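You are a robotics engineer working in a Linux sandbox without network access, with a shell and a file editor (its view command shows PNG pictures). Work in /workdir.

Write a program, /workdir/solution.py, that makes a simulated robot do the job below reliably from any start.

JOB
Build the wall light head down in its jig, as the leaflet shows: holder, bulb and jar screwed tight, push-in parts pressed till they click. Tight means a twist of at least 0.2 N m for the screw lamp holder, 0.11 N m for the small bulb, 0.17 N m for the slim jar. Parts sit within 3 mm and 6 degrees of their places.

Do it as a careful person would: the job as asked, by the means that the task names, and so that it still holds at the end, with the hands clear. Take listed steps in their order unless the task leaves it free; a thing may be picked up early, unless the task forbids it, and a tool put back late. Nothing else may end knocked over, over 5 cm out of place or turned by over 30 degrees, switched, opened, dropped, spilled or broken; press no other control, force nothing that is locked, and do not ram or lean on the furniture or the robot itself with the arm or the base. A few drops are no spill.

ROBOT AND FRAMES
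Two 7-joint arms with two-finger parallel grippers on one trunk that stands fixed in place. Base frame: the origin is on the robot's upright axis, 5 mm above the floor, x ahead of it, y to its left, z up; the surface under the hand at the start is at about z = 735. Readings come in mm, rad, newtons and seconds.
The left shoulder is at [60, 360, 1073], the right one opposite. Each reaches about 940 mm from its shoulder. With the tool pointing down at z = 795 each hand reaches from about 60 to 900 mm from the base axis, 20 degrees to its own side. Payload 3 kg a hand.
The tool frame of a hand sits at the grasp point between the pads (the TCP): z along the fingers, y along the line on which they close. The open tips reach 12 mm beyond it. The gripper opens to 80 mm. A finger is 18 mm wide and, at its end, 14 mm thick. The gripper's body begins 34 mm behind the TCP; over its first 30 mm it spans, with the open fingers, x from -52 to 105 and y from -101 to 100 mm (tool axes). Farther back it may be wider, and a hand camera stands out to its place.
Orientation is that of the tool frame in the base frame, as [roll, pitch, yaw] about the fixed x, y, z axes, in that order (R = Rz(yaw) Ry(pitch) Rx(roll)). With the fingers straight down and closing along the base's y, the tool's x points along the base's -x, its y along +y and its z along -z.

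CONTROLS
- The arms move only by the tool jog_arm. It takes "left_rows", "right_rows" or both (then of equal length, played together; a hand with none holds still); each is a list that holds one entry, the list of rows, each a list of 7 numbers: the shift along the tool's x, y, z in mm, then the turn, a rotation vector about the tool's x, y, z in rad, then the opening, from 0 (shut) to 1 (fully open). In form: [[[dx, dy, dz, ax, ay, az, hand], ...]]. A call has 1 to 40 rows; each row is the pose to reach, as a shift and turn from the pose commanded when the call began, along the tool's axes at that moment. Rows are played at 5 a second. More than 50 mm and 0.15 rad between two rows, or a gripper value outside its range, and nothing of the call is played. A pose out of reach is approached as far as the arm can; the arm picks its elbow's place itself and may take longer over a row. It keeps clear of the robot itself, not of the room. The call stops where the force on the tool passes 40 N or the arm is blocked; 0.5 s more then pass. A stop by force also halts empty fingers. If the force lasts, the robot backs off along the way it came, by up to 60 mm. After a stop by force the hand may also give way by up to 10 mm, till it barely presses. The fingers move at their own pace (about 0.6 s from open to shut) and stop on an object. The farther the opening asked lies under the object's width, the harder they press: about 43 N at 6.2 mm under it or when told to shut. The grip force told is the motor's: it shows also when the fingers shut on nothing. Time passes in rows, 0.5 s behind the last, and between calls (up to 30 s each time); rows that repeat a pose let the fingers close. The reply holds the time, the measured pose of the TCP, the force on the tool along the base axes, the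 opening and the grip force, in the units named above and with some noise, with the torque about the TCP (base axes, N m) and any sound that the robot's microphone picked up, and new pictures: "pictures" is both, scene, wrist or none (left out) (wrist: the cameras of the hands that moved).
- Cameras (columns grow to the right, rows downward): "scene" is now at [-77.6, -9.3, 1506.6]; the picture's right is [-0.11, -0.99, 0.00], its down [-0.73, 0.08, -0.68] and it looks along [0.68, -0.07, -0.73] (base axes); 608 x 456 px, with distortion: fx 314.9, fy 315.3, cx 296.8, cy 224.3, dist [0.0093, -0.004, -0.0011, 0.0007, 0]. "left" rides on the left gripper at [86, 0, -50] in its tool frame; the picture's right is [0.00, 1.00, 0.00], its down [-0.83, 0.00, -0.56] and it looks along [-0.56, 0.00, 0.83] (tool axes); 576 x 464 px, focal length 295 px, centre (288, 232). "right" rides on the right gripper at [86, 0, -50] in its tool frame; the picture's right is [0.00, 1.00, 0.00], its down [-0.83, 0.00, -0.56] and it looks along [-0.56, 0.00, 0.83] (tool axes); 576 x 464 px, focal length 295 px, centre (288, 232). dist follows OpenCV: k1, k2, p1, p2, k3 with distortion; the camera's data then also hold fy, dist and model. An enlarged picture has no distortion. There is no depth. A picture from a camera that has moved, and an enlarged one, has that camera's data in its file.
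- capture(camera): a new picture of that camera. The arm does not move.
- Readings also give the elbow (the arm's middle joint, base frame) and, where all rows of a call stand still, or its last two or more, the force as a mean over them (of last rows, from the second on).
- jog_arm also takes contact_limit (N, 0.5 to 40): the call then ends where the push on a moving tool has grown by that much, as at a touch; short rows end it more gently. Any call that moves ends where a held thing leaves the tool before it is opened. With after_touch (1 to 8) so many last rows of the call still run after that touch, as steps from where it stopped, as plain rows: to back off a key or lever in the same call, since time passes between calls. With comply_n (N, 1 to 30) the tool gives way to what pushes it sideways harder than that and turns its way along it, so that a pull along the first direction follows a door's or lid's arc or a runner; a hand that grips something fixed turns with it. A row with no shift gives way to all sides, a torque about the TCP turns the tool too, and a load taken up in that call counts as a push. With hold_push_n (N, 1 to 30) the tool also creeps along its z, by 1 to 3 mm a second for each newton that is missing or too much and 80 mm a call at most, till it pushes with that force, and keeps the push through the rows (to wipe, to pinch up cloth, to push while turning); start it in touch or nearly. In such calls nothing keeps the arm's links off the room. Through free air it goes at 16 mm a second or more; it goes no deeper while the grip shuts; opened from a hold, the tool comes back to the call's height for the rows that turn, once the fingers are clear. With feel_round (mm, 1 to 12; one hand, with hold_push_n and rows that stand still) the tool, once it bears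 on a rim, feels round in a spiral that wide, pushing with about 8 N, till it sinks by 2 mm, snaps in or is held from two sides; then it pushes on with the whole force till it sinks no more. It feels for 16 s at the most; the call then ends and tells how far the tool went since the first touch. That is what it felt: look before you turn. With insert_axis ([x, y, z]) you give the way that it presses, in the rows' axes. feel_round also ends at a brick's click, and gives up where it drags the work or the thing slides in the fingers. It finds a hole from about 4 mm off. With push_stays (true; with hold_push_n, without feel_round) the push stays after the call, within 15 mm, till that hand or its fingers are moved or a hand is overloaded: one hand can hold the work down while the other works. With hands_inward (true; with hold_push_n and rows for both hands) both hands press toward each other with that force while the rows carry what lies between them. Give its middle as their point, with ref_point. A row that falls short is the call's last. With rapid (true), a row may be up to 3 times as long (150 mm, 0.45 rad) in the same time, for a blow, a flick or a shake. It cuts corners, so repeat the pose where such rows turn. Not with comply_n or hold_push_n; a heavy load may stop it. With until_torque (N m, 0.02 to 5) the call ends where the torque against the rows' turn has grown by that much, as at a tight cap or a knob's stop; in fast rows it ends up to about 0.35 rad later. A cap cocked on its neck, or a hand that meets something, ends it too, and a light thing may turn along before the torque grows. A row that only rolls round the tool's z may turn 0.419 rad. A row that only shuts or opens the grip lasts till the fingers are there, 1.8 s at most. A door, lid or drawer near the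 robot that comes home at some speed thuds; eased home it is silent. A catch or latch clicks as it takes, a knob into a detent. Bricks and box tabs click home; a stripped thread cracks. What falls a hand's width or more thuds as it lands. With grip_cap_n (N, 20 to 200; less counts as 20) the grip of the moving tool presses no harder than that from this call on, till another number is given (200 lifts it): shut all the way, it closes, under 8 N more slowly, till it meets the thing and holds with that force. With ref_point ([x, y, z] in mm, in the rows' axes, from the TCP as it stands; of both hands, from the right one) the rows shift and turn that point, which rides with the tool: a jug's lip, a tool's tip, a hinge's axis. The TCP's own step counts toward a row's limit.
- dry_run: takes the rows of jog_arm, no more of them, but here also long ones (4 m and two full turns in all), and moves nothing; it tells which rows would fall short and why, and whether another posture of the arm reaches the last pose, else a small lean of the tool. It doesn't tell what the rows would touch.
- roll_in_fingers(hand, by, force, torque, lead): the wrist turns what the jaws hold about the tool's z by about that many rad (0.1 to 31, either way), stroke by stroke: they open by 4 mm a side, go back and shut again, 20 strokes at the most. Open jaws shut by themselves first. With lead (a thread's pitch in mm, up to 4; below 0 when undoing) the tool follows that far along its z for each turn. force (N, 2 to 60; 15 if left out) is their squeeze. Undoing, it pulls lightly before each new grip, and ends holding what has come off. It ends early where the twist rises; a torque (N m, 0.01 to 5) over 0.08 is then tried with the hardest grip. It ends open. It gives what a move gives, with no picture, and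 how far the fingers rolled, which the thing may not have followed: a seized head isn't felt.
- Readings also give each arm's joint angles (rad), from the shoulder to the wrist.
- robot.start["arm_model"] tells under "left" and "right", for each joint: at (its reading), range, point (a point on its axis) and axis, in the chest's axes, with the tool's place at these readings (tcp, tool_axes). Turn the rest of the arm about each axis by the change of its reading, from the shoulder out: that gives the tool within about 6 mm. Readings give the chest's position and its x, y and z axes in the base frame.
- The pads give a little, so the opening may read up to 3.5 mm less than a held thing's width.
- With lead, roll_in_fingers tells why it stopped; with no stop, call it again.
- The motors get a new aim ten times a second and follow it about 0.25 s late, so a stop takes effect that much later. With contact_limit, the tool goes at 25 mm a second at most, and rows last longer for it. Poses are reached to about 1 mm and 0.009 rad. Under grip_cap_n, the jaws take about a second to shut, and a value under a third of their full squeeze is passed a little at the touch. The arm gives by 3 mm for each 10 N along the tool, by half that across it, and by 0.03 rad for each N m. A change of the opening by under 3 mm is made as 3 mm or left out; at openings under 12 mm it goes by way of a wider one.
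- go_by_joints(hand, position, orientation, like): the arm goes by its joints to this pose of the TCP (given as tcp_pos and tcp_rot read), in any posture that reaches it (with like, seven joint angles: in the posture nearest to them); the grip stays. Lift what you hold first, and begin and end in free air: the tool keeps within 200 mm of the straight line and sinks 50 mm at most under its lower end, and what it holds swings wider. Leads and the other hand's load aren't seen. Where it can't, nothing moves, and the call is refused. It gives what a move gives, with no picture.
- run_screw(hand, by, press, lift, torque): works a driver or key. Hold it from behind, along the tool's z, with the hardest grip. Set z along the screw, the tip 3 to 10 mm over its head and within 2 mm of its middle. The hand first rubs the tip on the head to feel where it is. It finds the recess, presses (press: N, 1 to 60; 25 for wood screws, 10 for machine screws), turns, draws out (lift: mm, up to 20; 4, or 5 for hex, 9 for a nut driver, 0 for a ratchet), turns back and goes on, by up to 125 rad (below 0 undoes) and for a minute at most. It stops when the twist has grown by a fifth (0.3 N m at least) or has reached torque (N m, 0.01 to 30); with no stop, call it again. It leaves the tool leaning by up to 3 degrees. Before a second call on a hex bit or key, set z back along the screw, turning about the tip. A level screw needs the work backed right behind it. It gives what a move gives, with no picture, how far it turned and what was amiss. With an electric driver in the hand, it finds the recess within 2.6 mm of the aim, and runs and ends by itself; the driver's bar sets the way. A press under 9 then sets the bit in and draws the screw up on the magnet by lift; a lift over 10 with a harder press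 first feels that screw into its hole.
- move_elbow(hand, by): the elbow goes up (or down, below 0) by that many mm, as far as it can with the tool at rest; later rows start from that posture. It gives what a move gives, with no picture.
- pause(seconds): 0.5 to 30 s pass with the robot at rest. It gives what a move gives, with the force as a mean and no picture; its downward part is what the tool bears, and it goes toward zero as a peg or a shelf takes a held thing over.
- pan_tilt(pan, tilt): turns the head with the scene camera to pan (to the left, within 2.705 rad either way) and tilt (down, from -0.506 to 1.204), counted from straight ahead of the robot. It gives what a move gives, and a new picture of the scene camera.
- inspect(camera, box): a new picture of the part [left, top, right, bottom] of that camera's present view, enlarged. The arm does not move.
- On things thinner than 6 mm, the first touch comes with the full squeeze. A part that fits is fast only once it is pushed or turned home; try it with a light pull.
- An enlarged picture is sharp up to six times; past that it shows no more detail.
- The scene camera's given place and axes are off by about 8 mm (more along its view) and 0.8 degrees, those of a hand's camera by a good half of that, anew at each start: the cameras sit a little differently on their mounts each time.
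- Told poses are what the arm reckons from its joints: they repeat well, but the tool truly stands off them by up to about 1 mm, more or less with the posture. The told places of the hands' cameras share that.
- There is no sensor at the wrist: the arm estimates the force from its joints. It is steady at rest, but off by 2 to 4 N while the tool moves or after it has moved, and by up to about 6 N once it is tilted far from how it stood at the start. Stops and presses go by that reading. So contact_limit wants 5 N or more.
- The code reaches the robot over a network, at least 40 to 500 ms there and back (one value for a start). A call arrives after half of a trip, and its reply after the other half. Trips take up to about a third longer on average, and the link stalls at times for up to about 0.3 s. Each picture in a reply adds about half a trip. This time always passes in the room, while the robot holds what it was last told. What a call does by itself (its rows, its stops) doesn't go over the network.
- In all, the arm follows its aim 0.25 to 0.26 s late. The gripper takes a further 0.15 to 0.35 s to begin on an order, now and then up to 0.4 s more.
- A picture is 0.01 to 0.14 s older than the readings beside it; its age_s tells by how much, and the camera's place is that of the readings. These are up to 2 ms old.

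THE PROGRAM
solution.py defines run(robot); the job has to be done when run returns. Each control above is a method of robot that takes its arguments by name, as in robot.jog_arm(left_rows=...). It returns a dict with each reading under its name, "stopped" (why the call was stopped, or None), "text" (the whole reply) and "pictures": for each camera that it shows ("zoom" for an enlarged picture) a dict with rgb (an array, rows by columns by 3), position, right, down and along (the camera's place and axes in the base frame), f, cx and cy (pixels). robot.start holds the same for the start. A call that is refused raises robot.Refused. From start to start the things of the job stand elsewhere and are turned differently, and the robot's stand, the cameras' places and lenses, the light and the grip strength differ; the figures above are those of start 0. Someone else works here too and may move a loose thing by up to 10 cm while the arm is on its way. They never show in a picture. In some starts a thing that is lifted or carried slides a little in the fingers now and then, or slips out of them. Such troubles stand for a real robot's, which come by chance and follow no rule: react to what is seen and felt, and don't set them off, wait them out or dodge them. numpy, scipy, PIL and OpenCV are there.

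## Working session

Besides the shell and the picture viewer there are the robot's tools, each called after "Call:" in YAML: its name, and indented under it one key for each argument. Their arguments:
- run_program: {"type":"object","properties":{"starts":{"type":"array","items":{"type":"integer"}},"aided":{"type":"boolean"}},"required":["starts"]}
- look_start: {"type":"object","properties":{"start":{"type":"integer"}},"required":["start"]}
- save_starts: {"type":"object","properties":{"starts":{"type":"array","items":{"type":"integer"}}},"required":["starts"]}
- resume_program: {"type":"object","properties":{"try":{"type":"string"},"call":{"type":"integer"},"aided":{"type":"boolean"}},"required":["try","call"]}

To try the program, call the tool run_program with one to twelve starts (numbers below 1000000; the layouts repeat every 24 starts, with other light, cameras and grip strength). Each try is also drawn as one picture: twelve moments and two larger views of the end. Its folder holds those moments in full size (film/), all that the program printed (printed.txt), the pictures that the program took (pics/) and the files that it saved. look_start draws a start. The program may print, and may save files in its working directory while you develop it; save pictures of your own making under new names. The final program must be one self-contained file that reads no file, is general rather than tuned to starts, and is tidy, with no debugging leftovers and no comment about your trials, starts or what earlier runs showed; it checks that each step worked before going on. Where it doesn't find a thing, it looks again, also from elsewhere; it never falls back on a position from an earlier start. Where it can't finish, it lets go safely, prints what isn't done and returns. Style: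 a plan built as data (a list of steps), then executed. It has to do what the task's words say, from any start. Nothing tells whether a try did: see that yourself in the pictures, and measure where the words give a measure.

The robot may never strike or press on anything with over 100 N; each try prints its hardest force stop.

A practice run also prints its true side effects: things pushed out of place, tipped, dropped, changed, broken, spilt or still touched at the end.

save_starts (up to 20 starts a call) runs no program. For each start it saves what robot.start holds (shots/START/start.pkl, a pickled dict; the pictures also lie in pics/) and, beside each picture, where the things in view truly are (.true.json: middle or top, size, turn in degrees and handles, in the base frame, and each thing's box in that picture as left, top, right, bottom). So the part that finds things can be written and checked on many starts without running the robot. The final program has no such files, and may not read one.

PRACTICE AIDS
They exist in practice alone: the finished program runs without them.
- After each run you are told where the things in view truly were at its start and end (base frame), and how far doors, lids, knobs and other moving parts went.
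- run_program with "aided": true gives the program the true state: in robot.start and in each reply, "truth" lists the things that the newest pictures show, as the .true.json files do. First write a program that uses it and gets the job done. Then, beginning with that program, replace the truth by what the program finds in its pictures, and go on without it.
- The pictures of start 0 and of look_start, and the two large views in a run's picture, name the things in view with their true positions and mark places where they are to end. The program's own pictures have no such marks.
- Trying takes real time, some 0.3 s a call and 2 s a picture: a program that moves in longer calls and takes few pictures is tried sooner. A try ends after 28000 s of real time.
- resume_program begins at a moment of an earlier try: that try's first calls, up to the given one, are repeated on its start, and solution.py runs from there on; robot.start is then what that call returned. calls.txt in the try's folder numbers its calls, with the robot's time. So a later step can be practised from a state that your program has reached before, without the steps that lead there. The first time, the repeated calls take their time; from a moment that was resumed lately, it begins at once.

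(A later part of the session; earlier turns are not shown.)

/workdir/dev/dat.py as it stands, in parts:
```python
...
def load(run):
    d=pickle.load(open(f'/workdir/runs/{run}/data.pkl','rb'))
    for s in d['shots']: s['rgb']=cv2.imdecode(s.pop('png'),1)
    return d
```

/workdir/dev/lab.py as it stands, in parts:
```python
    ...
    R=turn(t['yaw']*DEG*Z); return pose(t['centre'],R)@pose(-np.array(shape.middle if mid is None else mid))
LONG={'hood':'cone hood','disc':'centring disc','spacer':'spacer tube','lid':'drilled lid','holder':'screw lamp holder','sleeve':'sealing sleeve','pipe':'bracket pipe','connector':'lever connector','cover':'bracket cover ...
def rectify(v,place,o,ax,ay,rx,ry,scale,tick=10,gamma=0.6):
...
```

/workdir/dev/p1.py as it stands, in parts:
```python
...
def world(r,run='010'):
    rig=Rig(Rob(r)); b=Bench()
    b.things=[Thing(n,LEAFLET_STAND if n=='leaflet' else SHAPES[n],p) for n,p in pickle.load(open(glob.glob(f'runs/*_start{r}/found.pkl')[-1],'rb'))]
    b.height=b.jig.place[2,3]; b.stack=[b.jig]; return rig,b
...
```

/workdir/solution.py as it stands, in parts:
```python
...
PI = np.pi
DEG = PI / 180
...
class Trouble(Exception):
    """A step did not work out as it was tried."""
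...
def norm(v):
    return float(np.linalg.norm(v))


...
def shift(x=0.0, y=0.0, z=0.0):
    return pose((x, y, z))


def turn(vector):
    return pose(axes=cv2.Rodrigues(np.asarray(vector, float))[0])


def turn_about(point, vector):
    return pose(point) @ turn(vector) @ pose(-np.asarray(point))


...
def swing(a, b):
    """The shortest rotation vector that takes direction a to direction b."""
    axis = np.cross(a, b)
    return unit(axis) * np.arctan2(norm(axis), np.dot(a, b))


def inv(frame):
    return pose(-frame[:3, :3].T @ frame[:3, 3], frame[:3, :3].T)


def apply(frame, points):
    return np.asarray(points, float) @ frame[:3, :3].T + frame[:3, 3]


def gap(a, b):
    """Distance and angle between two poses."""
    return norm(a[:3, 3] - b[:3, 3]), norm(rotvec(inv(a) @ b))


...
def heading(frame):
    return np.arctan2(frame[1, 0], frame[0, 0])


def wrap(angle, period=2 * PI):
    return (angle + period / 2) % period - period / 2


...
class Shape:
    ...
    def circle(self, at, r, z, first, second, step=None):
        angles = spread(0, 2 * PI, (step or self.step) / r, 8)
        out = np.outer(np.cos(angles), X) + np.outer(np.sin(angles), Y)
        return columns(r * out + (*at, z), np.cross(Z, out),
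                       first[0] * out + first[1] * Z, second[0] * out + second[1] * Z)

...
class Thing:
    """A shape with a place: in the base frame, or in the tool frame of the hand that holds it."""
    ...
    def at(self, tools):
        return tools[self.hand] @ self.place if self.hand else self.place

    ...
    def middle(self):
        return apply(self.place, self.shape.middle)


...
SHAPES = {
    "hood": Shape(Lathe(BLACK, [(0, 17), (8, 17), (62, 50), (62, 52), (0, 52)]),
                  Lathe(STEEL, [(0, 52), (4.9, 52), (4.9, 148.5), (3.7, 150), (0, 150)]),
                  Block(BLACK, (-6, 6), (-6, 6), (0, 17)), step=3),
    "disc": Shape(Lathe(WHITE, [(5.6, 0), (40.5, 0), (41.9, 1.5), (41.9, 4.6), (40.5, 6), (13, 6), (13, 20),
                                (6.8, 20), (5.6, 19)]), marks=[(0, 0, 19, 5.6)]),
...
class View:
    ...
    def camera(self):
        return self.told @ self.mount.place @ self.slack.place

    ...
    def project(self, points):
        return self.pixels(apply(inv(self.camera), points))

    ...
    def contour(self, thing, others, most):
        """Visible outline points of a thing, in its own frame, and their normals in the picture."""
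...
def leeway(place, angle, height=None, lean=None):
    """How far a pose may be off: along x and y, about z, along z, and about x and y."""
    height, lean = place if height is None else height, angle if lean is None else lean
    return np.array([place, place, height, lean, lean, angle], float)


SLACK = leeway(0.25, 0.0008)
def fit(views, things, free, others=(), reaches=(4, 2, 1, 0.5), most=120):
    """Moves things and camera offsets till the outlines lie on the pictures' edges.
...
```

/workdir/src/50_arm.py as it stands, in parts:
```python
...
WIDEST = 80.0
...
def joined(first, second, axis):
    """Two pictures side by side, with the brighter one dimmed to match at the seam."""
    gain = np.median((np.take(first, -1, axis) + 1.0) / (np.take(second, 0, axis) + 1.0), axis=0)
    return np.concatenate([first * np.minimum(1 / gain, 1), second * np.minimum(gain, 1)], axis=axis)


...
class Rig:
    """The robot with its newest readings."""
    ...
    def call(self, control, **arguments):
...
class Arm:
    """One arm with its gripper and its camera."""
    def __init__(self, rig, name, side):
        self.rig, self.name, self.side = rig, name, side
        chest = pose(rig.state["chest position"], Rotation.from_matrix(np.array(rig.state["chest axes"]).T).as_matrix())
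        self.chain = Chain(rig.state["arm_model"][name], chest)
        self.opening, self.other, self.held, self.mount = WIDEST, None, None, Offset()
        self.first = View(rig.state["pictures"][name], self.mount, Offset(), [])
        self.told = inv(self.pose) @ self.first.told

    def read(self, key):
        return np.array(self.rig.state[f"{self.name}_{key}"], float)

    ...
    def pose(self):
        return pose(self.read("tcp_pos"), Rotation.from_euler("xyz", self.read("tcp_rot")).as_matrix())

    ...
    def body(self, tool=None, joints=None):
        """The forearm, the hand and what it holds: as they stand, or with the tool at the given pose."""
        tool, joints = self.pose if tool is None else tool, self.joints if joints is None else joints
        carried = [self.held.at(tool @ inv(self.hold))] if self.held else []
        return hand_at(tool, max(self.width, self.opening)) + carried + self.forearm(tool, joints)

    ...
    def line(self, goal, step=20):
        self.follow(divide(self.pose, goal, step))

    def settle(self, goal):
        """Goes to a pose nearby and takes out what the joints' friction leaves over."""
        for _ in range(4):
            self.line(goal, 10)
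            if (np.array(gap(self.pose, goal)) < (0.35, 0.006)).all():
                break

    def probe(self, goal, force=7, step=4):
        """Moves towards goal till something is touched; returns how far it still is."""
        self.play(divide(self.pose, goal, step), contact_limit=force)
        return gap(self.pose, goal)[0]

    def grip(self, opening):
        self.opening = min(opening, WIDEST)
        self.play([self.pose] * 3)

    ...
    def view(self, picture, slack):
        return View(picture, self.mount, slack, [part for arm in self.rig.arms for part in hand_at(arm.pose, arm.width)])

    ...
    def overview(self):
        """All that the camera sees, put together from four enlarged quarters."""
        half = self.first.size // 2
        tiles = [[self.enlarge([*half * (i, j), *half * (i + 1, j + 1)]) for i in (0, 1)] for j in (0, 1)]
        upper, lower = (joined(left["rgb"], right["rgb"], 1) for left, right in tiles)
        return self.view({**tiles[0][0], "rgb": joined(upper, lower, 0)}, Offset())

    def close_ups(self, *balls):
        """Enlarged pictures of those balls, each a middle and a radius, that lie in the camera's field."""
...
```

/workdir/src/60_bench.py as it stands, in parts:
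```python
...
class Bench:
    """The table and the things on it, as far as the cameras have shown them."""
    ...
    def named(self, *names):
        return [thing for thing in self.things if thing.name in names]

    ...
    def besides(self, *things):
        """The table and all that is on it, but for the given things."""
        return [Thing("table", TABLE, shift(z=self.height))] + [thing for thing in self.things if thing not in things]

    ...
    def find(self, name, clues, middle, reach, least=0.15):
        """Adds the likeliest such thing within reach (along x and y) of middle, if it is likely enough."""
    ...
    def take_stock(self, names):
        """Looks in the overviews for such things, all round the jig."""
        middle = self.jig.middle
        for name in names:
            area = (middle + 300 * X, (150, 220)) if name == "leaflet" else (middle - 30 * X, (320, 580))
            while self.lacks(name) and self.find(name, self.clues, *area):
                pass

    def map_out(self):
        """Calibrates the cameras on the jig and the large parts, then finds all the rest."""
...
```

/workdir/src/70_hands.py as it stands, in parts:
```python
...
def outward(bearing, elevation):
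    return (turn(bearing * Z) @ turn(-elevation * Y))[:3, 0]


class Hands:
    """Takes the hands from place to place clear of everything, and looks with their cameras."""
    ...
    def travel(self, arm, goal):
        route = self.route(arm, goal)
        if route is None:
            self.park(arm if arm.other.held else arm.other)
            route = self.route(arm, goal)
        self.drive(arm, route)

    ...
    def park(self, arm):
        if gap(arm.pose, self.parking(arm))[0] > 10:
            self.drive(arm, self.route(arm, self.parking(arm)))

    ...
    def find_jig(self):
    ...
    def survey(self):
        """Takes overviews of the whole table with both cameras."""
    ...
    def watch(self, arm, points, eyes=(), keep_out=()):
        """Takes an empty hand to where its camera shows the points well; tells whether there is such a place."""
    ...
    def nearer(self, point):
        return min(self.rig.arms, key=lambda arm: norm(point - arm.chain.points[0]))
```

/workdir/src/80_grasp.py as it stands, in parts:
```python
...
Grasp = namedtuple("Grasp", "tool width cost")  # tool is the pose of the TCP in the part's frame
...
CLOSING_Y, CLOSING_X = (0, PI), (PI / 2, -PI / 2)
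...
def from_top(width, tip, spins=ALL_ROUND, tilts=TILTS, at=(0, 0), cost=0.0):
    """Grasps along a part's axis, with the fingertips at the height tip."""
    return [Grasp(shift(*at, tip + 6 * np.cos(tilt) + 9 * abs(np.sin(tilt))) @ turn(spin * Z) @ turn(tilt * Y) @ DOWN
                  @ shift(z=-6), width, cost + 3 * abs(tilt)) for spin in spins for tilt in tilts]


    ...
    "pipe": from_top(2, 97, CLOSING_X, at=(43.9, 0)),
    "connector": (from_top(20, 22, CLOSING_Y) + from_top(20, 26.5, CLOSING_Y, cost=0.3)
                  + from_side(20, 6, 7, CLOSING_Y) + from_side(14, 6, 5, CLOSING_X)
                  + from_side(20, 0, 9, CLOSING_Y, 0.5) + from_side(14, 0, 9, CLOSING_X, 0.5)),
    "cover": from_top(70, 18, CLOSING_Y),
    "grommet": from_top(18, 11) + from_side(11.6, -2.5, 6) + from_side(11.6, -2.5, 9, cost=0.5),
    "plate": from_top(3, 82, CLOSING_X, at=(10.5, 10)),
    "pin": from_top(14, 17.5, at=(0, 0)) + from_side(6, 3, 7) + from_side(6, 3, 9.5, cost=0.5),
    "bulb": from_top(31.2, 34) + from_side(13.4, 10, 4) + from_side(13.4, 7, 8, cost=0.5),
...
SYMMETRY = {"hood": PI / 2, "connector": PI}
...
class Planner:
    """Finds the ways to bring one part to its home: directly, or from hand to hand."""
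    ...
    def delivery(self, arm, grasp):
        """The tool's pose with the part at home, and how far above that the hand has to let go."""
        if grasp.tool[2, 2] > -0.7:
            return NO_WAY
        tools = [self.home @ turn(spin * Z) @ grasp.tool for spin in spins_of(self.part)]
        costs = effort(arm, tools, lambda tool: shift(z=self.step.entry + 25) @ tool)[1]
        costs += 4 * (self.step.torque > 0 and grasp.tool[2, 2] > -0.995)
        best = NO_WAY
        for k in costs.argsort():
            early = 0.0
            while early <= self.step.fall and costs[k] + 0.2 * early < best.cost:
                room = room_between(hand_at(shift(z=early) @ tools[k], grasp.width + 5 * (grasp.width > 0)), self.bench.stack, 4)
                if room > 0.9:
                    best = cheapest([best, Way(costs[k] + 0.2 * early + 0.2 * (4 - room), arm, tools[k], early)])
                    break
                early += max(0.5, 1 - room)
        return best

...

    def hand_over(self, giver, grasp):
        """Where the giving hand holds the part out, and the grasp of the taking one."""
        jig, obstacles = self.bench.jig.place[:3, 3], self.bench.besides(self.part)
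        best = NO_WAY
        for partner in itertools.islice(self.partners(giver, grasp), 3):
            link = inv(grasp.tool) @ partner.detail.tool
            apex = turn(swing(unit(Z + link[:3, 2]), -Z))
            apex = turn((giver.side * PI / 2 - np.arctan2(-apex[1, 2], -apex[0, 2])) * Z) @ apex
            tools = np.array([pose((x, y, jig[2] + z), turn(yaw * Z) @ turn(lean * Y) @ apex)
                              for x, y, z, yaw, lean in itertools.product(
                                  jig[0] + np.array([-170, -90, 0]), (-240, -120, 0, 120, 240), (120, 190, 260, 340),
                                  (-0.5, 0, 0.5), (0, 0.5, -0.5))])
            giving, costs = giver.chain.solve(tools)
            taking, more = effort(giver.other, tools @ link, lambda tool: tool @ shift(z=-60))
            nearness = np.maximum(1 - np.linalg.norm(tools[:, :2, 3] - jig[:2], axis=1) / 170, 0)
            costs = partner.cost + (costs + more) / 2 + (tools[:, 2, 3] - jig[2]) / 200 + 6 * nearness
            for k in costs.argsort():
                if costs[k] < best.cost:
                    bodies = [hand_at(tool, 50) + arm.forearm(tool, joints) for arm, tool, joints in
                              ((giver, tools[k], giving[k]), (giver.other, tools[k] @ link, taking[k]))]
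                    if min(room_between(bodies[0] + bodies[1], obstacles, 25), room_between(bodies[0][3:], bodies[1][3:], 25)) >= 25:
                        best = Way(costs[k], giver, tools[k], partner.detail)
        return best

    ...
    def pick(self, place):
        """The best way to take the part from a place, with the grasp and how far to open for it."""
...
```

```bash
cd /workdir && cat > src/25_plan.py <<'E'


# ---------------------------------------------------------------- the plan

# The part goes to the point at of its host. It is lined up at each of the offsets via on the way there,
# may be let go to slide the last fall by itself, and is pushed or screwed home over the last bite.
Step = namedtuple("Step", "part host at via fall bite torque", defaults=[0, 0, 0])
PLAN = [
    Step("hood", "jig", (0, 0, 19), [(0, 0, 45)]),
    Step("disc", "hood", (0, 0, 52), [(0, 0, 104)], fall=50),
    Step("spacer", "hood", (0, 0, 72), [(0, 0, 83)], fall=6),
    Step("disc", "hood", (0, 0, 116), [(0, 0, 40)], fall=3),
    Step("lid", "hood", (0, 0, 136), [(0, 0, 19)], fall=3),
    Step("holder", "hood", (0, 0, 139), [(0, 0, 17)], bite=10, torque=0.2),
    Step("sleeve", "holder", (0, 0, 0), [(0, 0, 42)], fall=3),
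    Step("pipe", "hood", (0, 0, 52), [(0, 0, 130), (0, 0, 80)], fall=10),
    Step("connector", "pipe", (70, 15, 22), [(0, 0, 22)], fall=10, bite=8),
    Step("connector", "pipe", (70, -15, 22), [(0, 0, 22)], fall=10, bite=8),
    Step("cover", "pipe", (70, 0, 34), [(0, 0, 27)], fall=3, bite=5),
    Step("grommet", "cover", (0, -14, 31), [(0, 0, 14)], bite=6),
    Step("plate", "pipe", (83.3, 0, 0), [(3, 0, 68), (3, 0, 43), (0, 0, 43)], fall=3, bite=10),
    Step("pin", "plate", (-3, 19, 53), [(0, 0, 20)], fall=6, bite=8),
    Step("bulb", "holder", (0, 0, 18), [(0, 0, 24)], bite=12, torque=0.11),
    Step("jar", "lid", (0, 0, 3), [(0, 0, 88), (0, 0, 32)], bite=10, torque=0.17),
    Step("collar", "pipe", (0, 0, 103), [(0, 0, 86)], fall=28, bite=6),
]
E
python3 - <<'E'
s=open('/workdir/src/80_grasp.py').read()
s=s.replace("shift(z=self.step.entry + 25)","shift(z=self.step.via[0][2] + 20)")
s=s.replace("grasp.width + 5 * (grasp.width > 0)","grasp.width + 4 * (grasp.width > 0)")
s=s.replace('"cover": from_top(70, 18, CLOSING_Y),','"cover": from_top(70, 18, CLOSING_Y) + from_top(18.8, 29.5, at=(0, -14), cost=1),')
s=s.replace('from_top(14, 17.5, at=(0, 0))','from_top(14, 20)')
open('/workdir/src/80_grasp.py','w').write(s)
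E
cat > src/90_build.py <<'E'


# ---------------------------------------------------------------- building

OTHER_POSTURE = leeway(0.7, 0.002)
IN_HAND = leeway(4, 0.12)
SEEN = 0.4


def ball_round(thing):
    return thing.middle, thing.shape.radius + 12


class Builder:
    """Carries out the steps of the plan."""

    def __init__(self, robot):
        self.rig, self.bench = Rig(robot), Bench()
        self.hands = Hands(self.rig, self.bench)

    def home(self, step):
        """Where the part of a step is to end: on its host, and turned as the jig is unless the host sets that."""
        host, = self.bench.named(step.host)
        home = host.place @ shift(*step.at)
        return home @ turn(heading(inv(home) @ self.bench.jig.place) * Z) if step.host == "hood" else home

    def aim(self, step, part):
        """The pose at home that is nearest to how the part is turned now."""
        home = self.home(step)
        spin = heading(inv(home) @ part.place)
        return home @ turn((spin if part.shape.round else spin - wrap(spin, SYMMETRY.get(part.name, 2 * PI))) * Z)

    def planner(self, step, part):
        return Planner(self.rig, self.bench, part, self.home(step), step)

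    def measure(self, part, views, guesses=(), play=LOOSE, stack=()):
        """Fits a part, and the stack if given, to close-ups; returns the share of its outline found.

        The result holds for the hand that took the last view, in the posture that it had then.
        """
        others, scores = self.bench.besides(part)[1:], []
        for place in [part.place, *guesses]:
            guess = part.at(place)
            share, = fit(views, [guess], {guess: play}, others, (5, 3.5, 2.5, 1.7, 1.2))
            scores.append((share * (1 if scores else 1.03), guess.place))
        part.place = max(scores, key=lambda entry: entry[0])[1]
        free = {view.slack: SLACK if view.slack is views[-1].slack else OTHER_POSTURE for view in views}
        free[part] = play
        for first, thing in enumerate(stack):
            if thing.name == "jig":
                free[tuple(stack)] = leeway(1.5, 0.01, 0.7, 0.001)
            elif thing.name in ("hood", "pipe"):
                free[tuple(stack[first:])] = leeway(0.6, 0.01, 0.1, 0.003)
        return fit(views, [part, *stack], free, others, (2.5, 1.7, 1.2, 0.8, 0.6))[0]

    def study(self, part):
        """Looks at a loose part closely from three sides; tells whether it is there."""
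        arm = self.hands.nearer(part.middle)
        self.hands.park(arm.other)
        arm.opening = WIDEST
        turns = [PI * X] * int(abs(part.place[2, 2]) < 0.5) + [PI * Z, PI / 2 * Z] * (not part.shape.round)
        guesses = [part.place @ turn_about(part.shape.middle, vector) for vector in turns]
        share = self.measure(part, self.hands.close_ups(arm, part, 3), guesses)
        if part.shape.round:
            part.place = part.place @ turn(np.arctan2(part.place[2, 1], part.place[2, 0]) * Z)
        return share > SEEN

    def loose(self, name):
        return [thing for thing in self.bench.named(name) if thing not in self.bench.stack]

    def look_round(self, part):
        """Looks for a part round the place where it was last."""
        self.bench.things.remove(part)
        arm, clues = self.hands.nearer(part.middle), []
        for bearing in (0, 1.2, -1.2):
            eye = np.array([*part.middle[:2], self.bench.height + 330]) - 120 * outward(bearing, 0)
            clues += self.hands.overview(arm, eye, bearing, 0.2)
        if clues:
            self.bench.find(part.name, clues, part.middle, (160, 160), least=0.3)

    def locate(self, step):
        """A loose part for a step, freshly measured."""
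        for _ in range(4):
            if not self.loose(step.part):
                self.bench.things = [thing for thing in self.bench.things
                                     if thing in self.bench.stack or thing.name in FIXTURES]
                self.hands.survey()
                self.bench.take_stock(ATTITUDES)
            parts = self.loose(step.part)
            if len(parts) > 1:
                parts.sort(key=lambda part: self.planner(step, part).pick(part.place).cost)
            if parts and self.study(parts[0]):
                return parts[0]
            if parts:
                self.look_round(parts[0])
        raise Trouble(f"the {step.part} was not found")

    def take(self, arm, part, grasp, opening, views=()):
        """Closes a hand on a part, after a last look at it."""
        arm.opening = min(max(opening + 10, 45), WIDEST)
        self.hands.travel(arm, part.place @ grasp.tool @ shift(z=-45))
        play = leeway(2, 0.05) if views else leeway(1.5, 0.03, 0.4, 0.01)
        if self.measure(part, [*views, *arm.close_ups(ball_round(part))], play=play) < 0.8 * SEEN:
            raise Trouble(f"the {part.name} is no longer where it was")
        arm.opening, goal = opening, part.place @ grasp.tool
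        arm.settle(goal @ shift(z=-30))
        short = arm.probe(goal)
        if short > 4:
            raise Trouble(f"the fingers met something on their way to the {part.name}")
        if self.rig.state["stopped"]:
            arm.line(arm.pose @ shift(z=-3))
        arm.grip(0)
        if not -5 < arm.width - grasp.width < 2.5:
            raise Trouble(f"the fingers did not close on the {part.name} as they should")
        arm.held, arm.held_width = part, grasp.width

    def pick_up(self, step, part):
        way = self.planner(step, part).pick(part.place)
        if np.isinf(way.cost):
            raise Trouble(f"there is no way to take the {part.name}")
        self.take(way.arm, part, *way.detail[:2])
        way.arm.line(shift(z=40) @ way.arm.pose, 10)
        return way.arm

    def let_go(self, arm, spare, back):
        arm.held = None
        arm.grip(max(arm.held_width + spare, arm.width))
        arm.line(arm.pose @ shift(z=-back), 12)

    def pass_on(self, step, giver):
        """Gives a part to the other hand, which takes it as the step needs."""
        part, taker = giver.held, giver.other
        planner = self.planner(step, part)
        way = planner.hand_over(giver, Grasp(giver.hold, giver.held_width, 0))
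        if np.isinf(way.cost):
            raise Trouble(f"there is no way to pass the {part.name} on")
        self.hands.travel(giver, way.tool)
        taker.opening = WIDEST
        views = self.hands.close_ups(taker, part, 1, giver.close_ups(ball_round(part)))
        if self.measure(part, views, play=IN_HAND) < 0.8 * SEEN:
            raise Trouble(f"the {part.name} does not show in the hand")
        self.take(taker, part, way.detail, way.detail.width + 12, views)
        self.let_go(giver, 8, 60)
        return taker

    def balls(self, part):
        foot = max(part.shape.high[:2] - part.shape.low[:2]) / 2
        return (apply(part.place, part.shape.middle * (1, 1, 0.3)), foot + 18), (part.middle, part.shape.radius + 50)

    def line_up(self, step, arm, offset):
        """Brings the held part to an offset from its home, as both cameras show it."""
        part = arm.held
        for _ in range(4):
            views = arm.other.close_ups(*self.balls(part)) + arm.close_ups(*self.balls(part))
            if self.measure(part, views, play=IN_HAND, stack=self.bench.stack) < 0.8 * SEEN:
                raise Trouble(f"the {part.name} does not show in the hand")
            goal = self.aim(step, part) @ shift(*offset)
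            there = (np.array(gap(part.place, goal)) < (2, 0.03)).all()
            arm.settle(goal @ arm.hold)
            if there:
                return

    def insert(self, step, arm):
        part = arm.held
        way = self.planner(step, part).delivery(arm, Grasp(arm.hold, arm.held_width, 0))
        if np.isinf(way.cost):
            raise Trouble(f"the {part.name} cannot go in as it is held")
        self.hands.travel(arm, way.tool @ inv(arm.hold) @ shift(*step.via[0]) @ shift(z=12) @ arm.hold)
        foot = part.shape.points[part.shape.points[:, 2] < 12]
        arm.other.opening = WIDEST
        self.hands.watch(arm.other, apply(part.place, np.vstack([foot, foot - 14 * Z])), [(arm.pose @ arm.told)[:3, 3]],
                         arm.body(way.tool) + arm.body(shift(z=60) @ arm.pose))
        for offset in step.via:
            self.line_up(step, arm, offset)
        goal = self.aim(step, part) @ arm.hold
        short = arm.probe(shift(z=way.detail or -2) @ goal)
        note("probe", short, inv(self.home(step)) @ part.place)
        if (inv(self.home(step)) @ part.place)[2, 3] > max(step.bite, way.detail) + 2.5:
            raise Trouble(f"the {part.name} caught on its way in")
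        if step.torque:
            self.rig.call("roll_in_fingers", hand=arm.name, by=25, force=20, torque=1.3 * step.torque, lead=2)
            arm.opening = arm.width
        elif not way.detail:
            arm.play([arm.pose] * 8, hold_push_n=28 if step.bite else 12, insert_axis=(-arm.pose[2, :3]).tolist())
        note("pushed", inv(self.home(step)) @ part.place)
        self.let_go(arm, 4, 50)
        self.bench.stack.append(part)

    def height_of(self, step, part, arm):
        """How far above its home a part in the stack is seen to stand."""
        part.place = self.aim(step, part)
        arm.grip(WIDEST)
        views = arm.close_ups(*self.balls(part))
        self.hands.watch(arm.other, apply(part.place, part.shape.points), [(arm.pose @ arm.told)[:3, 3]])
        views += arm.other.close_ups(*self.balls(part))
        guesses = [part.place @ shift(z=z) for z in np.arange(6, step.via[-1][2], 8)]
        share = self.measure(part, views, guesses, leeway(2, 0.05, 4, 0.03), self.bench.stack[:-1])
        note("verify", share, inv(self.aim(step, part)) @ part.place)
        return (inv(self.home(step)) @ part.place)[2, 3]

    def carry_out(self, step):
        part = self.locate(step)
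        arm = self.pick_up(step, part)
        if np.isinf(self.planner(step, part).delivery(arm, Grasp(arm.hold, arm.held_width, 0)).cost):
            arm = self.pass_on(step, arm)
        self.insert(step, arm)
        self.height_of(step, part, arm)

    def look_about(self):
        self.hands.find_jig()
        self.hands.survey()
        self.bench.map_out()


def run(robot):
    builder = Builder(robot)
    builder.look_about()
    for step in PLAN:
        builder.carry_out(step)
E
cat > dev/hook.py <<'E'


# ================================================================ DEV HOOK
import pickle as _pk, time as _tm, re as _re, traceback as _tb, os as _os
np.set_printoptions(precision=2, suppress=True, linewidth=200)
_D = dict(depth=0, calls=0, t=0, n=0, f=None, step=-1, truth=[], builder=None)
def _s(a):
    if isinstance(a, np.ndarray) and a.shape == (4, 4): return '<' + ' '.join(f'{v:.1f}' for v in a[:3, 3]) + '|' + ' '.join(f'{v:.1f}' for v in [*(swing(Z * np.sign(a[2, 2] + 1e-9), a[:3, 2])[:2] / DEG), heading(a) / DEG]) + '>'
    if isinstance(a, np.ndarray): return str(a.round(1)) if a.size < 8 else '.'
    if isinstance(a, (Arm, Thing)): return a.name
    if isinstance(a, Step): return a.part
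    if isinstance(a, Grasp): return f'G(w{a.width} t{np.arctan2(a.tool[2, 0], -a.tool[2, 2]) / DEG:.0f} z{a.tool[2, 3]:.0f})'
    if isinstance(a, (float, np.floating)): return f'{a:.2f}'
    if isinstance(a, (tuple, list)): return '(' + ' '.join(map(_s, a)) + ')' if len(a) < 6 else f'[{len(a)}]'
    if isinstance(a, (View, Clues)): return 'v'
    return str(a)[:300]
def note(*a):
    if _D['f'] is None: _D['f'] = open('log.txt', 'a')
    print(f"{_D['calls']:4d} " + ' ' * _D['depth'] + ' '.join(map(_s, a)), file=_D['f'], flush=True)
def _trace(cls, *names, quiet=False):
    for name in names:
        def make(f, name):
            def g(self, *a, **k):
                if not quiet: note(name, *a)
                _D['depth'] += 1
                try: r = f(self, *a, **k)
                except Trouble as t:
                    if not getattr(t, 'told', 0): note('TROUBLE', name, t); t.told = 1
                    raise
                finally: _D['depth'] -= 1
                if quiet: note(name, *(a if quiet == 2 else ()), '->', r)
                return r
            return g
        if hasattr(cls, name): setattr(cls, name, make(getattr(cls, name), name))
_trace(Builder, *[n for n, f in vars(Builder).items() if callable(f) and n not in 'home aim planner measure loose balls __init__ offset height'.split()])
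_trace(Planner, 'pick', 'hand_over', 'finishing', 'put_down', quiet=True); _trace(Hands, 'watch', quiet=True); _trace(Arm, 'probe', quiet=True)
_lk = likeliest
def likeliest(clues, shape, *a):
    r = _lk(clues, shape, *a); note('find', [n for n in SHAPES if SHAPES[n] is shape][0], *r); return r
_call = Rig.call
_STD = None
def _c(self, control, **k):
    _D['calls'] += 1
    r = _call(self, control, **k); _D['t'] = r.get('t', _D['t'])
    extra = {a: b for a, b in r.items() if a not in self.robot.start and a not in ('stopped', 'text', 'truth', 'pictures')}
    if 'truth' in r: _D['truth'] = r['truth']
    hand = k.get('hand') or ('left' if 'left_rows' in k else 'right')
    opts = {a: b for a, b in k.items() if 'rows' not in a and a != 'insert_axis'}
    if control != 'inspect' and (opts or r['stopped'] or any('mean' not in a for a in extra)):
        note('#', control, hand, str(opts), 'STOP ' + str(r['stopped']) if r['stopped'] else '', str({a: b for a, b in extra.items() if 'mean' not in a} or ''), 'F', np.array(r[hand + '_ft_force']), 'w', r[hand + '_grip_width'])
    if control != 'inspect':
        with open('texts.txt', 'a') as f: print(_D['calls'], control, opts, r['text'].replace('\n', ' ; '), file=f)
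    return r
Rig.call = _c
_grip = Arm.grip
def _g(self, o, *a, **k):
    _grip(self, o, *a, **k); note('grip', self.name, o, '->', self.width, float(self.read('finger_force')))
Arm.grip = _g
def _overlay(v, things, others):
    im = np.ascontiguousarray((255 * (v.rgb[..., ::-1] / 255) ** 0.7).astype('uint8'))
    for k, t in enumerate(things):
        p, n, _ = v.contour(t, [o for o in [*things, *others] if o is not t], 200)
        for q in v.project(apply(t.place, p)): cv2.circle(im, (int(q[0] * 16), int(q[1] * 16)), 12, (0, 255, 0) if k == 0 else (255, 0, 255), -1, cv2.LINE_AA, 4)
    up = v.camera[2, :2]
    return np.ascontiguousarray(im[::-1, ::-1] if up[1] > 0 else im)
_LONG = {'hood': 'cone hood', 'disc': 'centring disc', 'spacer': 'spacer tube', 'lid': 'drilled lid', 'holder': 'screw lamp holder', 'sleeve': 'sealing sleeve', 'pipe': 'bracket pipe', 'connector': 'lever connector', 'cover': 'bracket cover', 'plate': 'wall plate', 'bulb': 'small bulb', 'jar': 'slim jar', 'collar': 'trim collar', 'jig': 'lamp jig'}
_measure = Builder.measure
def _m(self, part, views, *a, **k):
    before = part.place; _D['n'] += 1; _os.makedirs('m', exist_ok=True)
    if SAVE: _pk.dump(dict(part=self.bench.things.index(part), things=[(t.name, t.place) for t in self.bench.things], stack=[self.bench.things.index(t) for t in self.bench.stack],
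        views=[dict(png=cv2.imencode('.jpg', v.rgb, [1, 96, cv2.IMWRITE_JPEG_SAMPLING_FACTOR, cv2.IMWRITE_JPEG_SAMPLING_FACTOR_444])[1], told=v.told, f=v.f, centre=v.centre, mount=v.mount.place, slack=id(v.slack), hands=[(h.name, h.place) for h in v.hands]) for v in views]), open(f"m/{_D['n']:03d}.pkl", 'wb'))
    r = _measure(self, part, views, *a, **k)
    tr = [t for t in _D['truth'] if t['name'] == _LONG.get(part.name)]
    tr = min(tr, key=lambda t: norm(t['centre'] - part.middle)) if tr else None
    note(f"m{_D['n']:03d}", part.name, len(views), 'share', r, 'moved', part.middle - apply(before, part.shape.middle), f'{norm(swing(before[:3, 2], part.place[:3, 2])) / DEG:.1f}deg',
         *(['truth err', part.middle - tr['centre'], f"tilt {np.arccos(part.place[2, 2]) / DEG:.1f}/{tr['tilt']}"] if tr else []))
    if views: cv2.imwrite(f"m/{_D['n']:03d}.jpg", np.hstack([_overlay(v, [part] + [t for t in self.bench.stack if t is not part], self.bench.things) for v in views]))
    return r
Builder.measure = _m
def _save(b, tag):
    _pk.dump(dict(calls=_D['calls'], things=[(t.name, t.place) for t in b.bench.things], stack=[b.bench.things.index(t) for t in b.bench.stack], height=b.bench.height,
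                  mounts=[a.mount.place for a in b.rig.arms], openings=[a.opening for a in b.rig.arms], start=_D['start']), open(f'state{tag}.pkl', 'wb'))
_carry = Builder.carry_out
def _co(self, step):
    i = [k for k, s in enumerate(PLAN) if s is step][0]
    if i < _D.get('first', 0) or i > LAST: return
    _save(self, i); note(f'===== step {i} {step.part} t={_D["t"]:.0f} cpu={_tm.process_time():.0f}'); _D['step'] = i
    _carry(self, step); _save(self, i + 1)
Builder.carry_out = _co
_look = Builder.look_about
def _la(self):
    _D['builder'] = self
    if not RESUME:
        _look(self); _pk.dump([(t.name, t.place) for t in self.bench.things], open('found.pkl', 'wb')); note('mounts', *[a.mount.place for a in self.rig.arms]); return
    d = _D['resume']; self.rig.state.update(_D['now'])
    self.bench.things = [Thing(n, LEAFLET_STAND if n == 'leaflet' else SHAPES[n], p) for n, p in d['things']]
    self.bench.stack = [self.bench.things[k] for k in d['stack']]; self.bench.height = d['height']
    for a, m, o in zip(self.rig.arms, d['mounts'], d['openings']): a.mount.place, a.opening = m, o
Builder.look_about = _la
class _Proxy:
    def __init__(s, r, start): s._r, s.start = r, start
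    def __getattr__(s, n): return getattr(s._r, n)
_run = run
def run(robot):
    _D['start'] = robot.start
    if RESUME:
        d = _D['resume'] = _pk.load(open(f'/workdir/runs/{RESUME[0]}/state{RESUME[1]}.pkl', 'rb'))
        _D.update(first=RESUME[1], now=robot.start, start=d['start'], calls=d['calls']); robot = _Proxy(robot, d['start'])
    try: _run(robot)
    except Exception as e: note('CRASH'); print(_tb.format_exc(), file=_D['f'], flush=True); print('CRASH', repr(e)[:100])
    print('step', _D['step'], 't', round(_D['t']), 'cpu', round(_tm.process_time()))
E
cat > mk.sh <<'E'
#!/bin/bash
# mk.sh [LAST] [try step]  -> dev solution.py ; mk.sh final -> clean
cd /workdir
cat src/*.py > solution.py
[ "$1" = final ] && exit
echo "SAVE = True; LAST = ${1:-99}; RESUME = $([ -n "$2" ] && echo "('$2', $3)" || echo None)" >> solution.py
cat dev/hook.py >> solution.py
[ -n "$2" ] && python3 -c "import pickle;print('call',pickle.load(open('runs/$2/state$3.pkl','rb'))['calls'])"
python3 -c "import solution" && python3 -m pyflakes solution.py 2>/dev/null
true
E
chmod +x mk.sh; sed -i 's/self.opening, self.other, self.held, self.mount = WIDEST, None, None, Offset()/self.opening, self.other, self.mount = WIDEST, None, Offset()\n        self.held, self.held_width = None, 0.0/' src/50_arm.py; ./mk.sh; df -h /workdir | tail -1
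```

```text
/dev/vda        252G  2.5G   79G   4% /
```

Call:
run_program:
  starts: [15,14]
  aided: true

```text
start 15: the program ran to its end; ended at 182 s after 146 calls; force stops 0; side effects: wl hood is still touched; picture: runs/011_start15/film.png
truly, at the start (base frame, mm): lamp jig middle [621.0, -12.0, 787.0], turned 94.0 degrees; cone hood middle [622.0, 355.0, 822.0], turned -89.0 degrees; centring disc middle [689.0, 161.0, 757.0], turned -57.0 degrees; centring disc middle [531.0, 208.0, 757.0], turned -89.0 degrees; spacer tube middle [522.0, 340.0, 769.0], turned 121.0 degrees; drilled lid middle [509.0, 412.0, 754.0], turned 156.0 degrees; sealing sleeve middle [457.0, 300.0, 758.0], turned 159.0 degrees; bracket pipe middle [680.0, -283.0, 802.0], turned 99.0 degrees; wall plate middle [548.0, -433.0, 797.0], turned -85.0 degrees; screw lamp holder middle [419.0, 374.0, 765.0], turned -89.0 degrees; small bulb middle [366.0, 183.0, 753.0], turned -122.0 degrees; slim jar middle [676.0, -413.0, 794.0], turned -85.0 degrees; trim collar middle [494.0, -223.0, 759.0], turned 87.0 degrees; lever connector middle [372.0, -239.0, 748.0], turned 179.0 degrees; lever connector middle [477.0, -384.0, 754.0], turned -15.0 degrees; bracket cover middle [575.0, -371.0, 767.0], turned 111.0 degrees
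truly, at the end (base frame, mm): lamp jig middle [621.0, -12.0, 787.0], turned 94.0 degrees; cone hood middle [621.0, -22.0, 849.0], turned -140.0 degrees; centring disc middle [689.0, 161.0, 757.0], turned -57.0 degrees; centring disc middle [531.0, 208.0, 757.0], turned -89.0 degrees; spacer tube middle [522.0, 340.0, 769.0], turned 121.0 degrees; drilled lid middle [509.0, 412.0, 754.0], turned 156.0 degrees; sealing sleeve middle [457.0, 300.0, 758.0], turned 159.0 degrees; bracket pipe middle [680.0, -283.0, 802.0], turned 99.0 degrees; wall plate middle [548.0, -433.0, 797.0], turned -85.0 degrees; screw lamp holder middle [419.0, 374.0, 765.0], turned -89.0 degrees; small bulb middle [366.0, 183.0, 753.0], turned -122.0 degrees; slim jar middle [676.0, -413.0, 794.0], turned -85.0 degrees; trim collar middle [494.0, -223.0, 759.0], turned 87.0 degrees; lever connector middle [372.0, -239.0, 748.0], turned 179.0 degrees; lever connector middle [477.0, -384.0, 754.0], turned -15.0 degrees; bracket cover middle [575.0, -371.0, 767.0], turned 111.0 degrees
CRASH Trouble('the hood caught on its way in')
step 0 t 182 cpu 130

start 14: the program ran to its end; ended at 214 s after 148 calls; force stops 0; side effects: wl hood is still touched; picture: runs/011_start14/film.png
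truly, at the start (base frame, mm): lamp jig middle [554.0, -101.0, 783.0], turned -42.0 degrees; cone hood middle [692.0, 265.0, 818.0], turned -94.0 degrees; centring disc middle [784.0, 79.0, 749.0], turned -70.0 degrees; centring disc middle [658.0, 122.0, 753.0], turned 155.0 degrees; spacer tube middle [572.0, 226.0, 765.0], turned -94.0 degrees; drilled lid middle [567.0, 302.0, 751.0], turned -94.0 degrees; sealing sleeve middle [520.0, 221.0, 754.0], turned 91.0 degrees; bracket pipe middle [795.0, -394.0, 789.0], turned -95.0 degrees; wall plate middle [557.0, -479.0, 793.0], turned -91.0 degrees; screw lamp holder middle [492.0, 302.0, 762.0], turned -94.0 degrees; small bulb middle [461.0, 114.0, 759.0], turned 94.0 degrees; slim jar middle [687.0, -474.0, 791.0], turned -91.0 degrees; trim collar middle [556.0, -303.0, 756.0], turned -91.0 degrees; lever connector middle [428.0, -376.0, 750.0], turned -177.0 degrees; lever connector middle [493.0, -526.0, 745.0], turned -90.0 degrees; bracket cover middle [524.0, -412.0, 763.0], turned 103.0 degrees
truly, at the end (base frame, mm): lamp jig middle [554.0, -101.0, 783.0], turned -42.0 degrees; cone hood middle [547.0, -94.0, 843.0], turned -128.0 degrees; centring disc middle [784.0, 79.0, 749.0], turned -70.0 degrees; centring disc middle [658.0, 122.0, 753.0], turned 155.0 degrees; spacer tube middle [572.0, 226.0, 765.0], turned -94.0 degrees; drilled lid middle [567.0, 302.0, 751.0], turned -94.0 degrees; sealing sleeve middle [520.0, 221.0, 754.0], turned 91.0 degrees; bracket pipe middle [795.0, -394.0, 789.0], turned -95.0 degrees; wall plate middle [557.0, -479.0, 793.0], turned -91.0 degrees; screw lamp holder middle [492.0, 302.0, 762.0], turned -94.0 degrees; small bulb middle [464.0, 115.0, 759.0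], turned 23.0 degrees; slim jar middle [687.0, -474.0, 791.0], turned -91.0 degrees; trim collar middle [556.0, -303.0, 756.0], turned -91.0 degrees; lever connector middle [428.0, -376.0, 750.0], turned -177.0 degrees; lever connector middle [493.0, -526.0, 745.0], turned -90.0 degrees; bracket cover middle [524.0, -412.0, 763.0], turned 103.0 degrees
CRASH Trouble('the hood caught on its way in')
step 0 t 214 cpu 148
```

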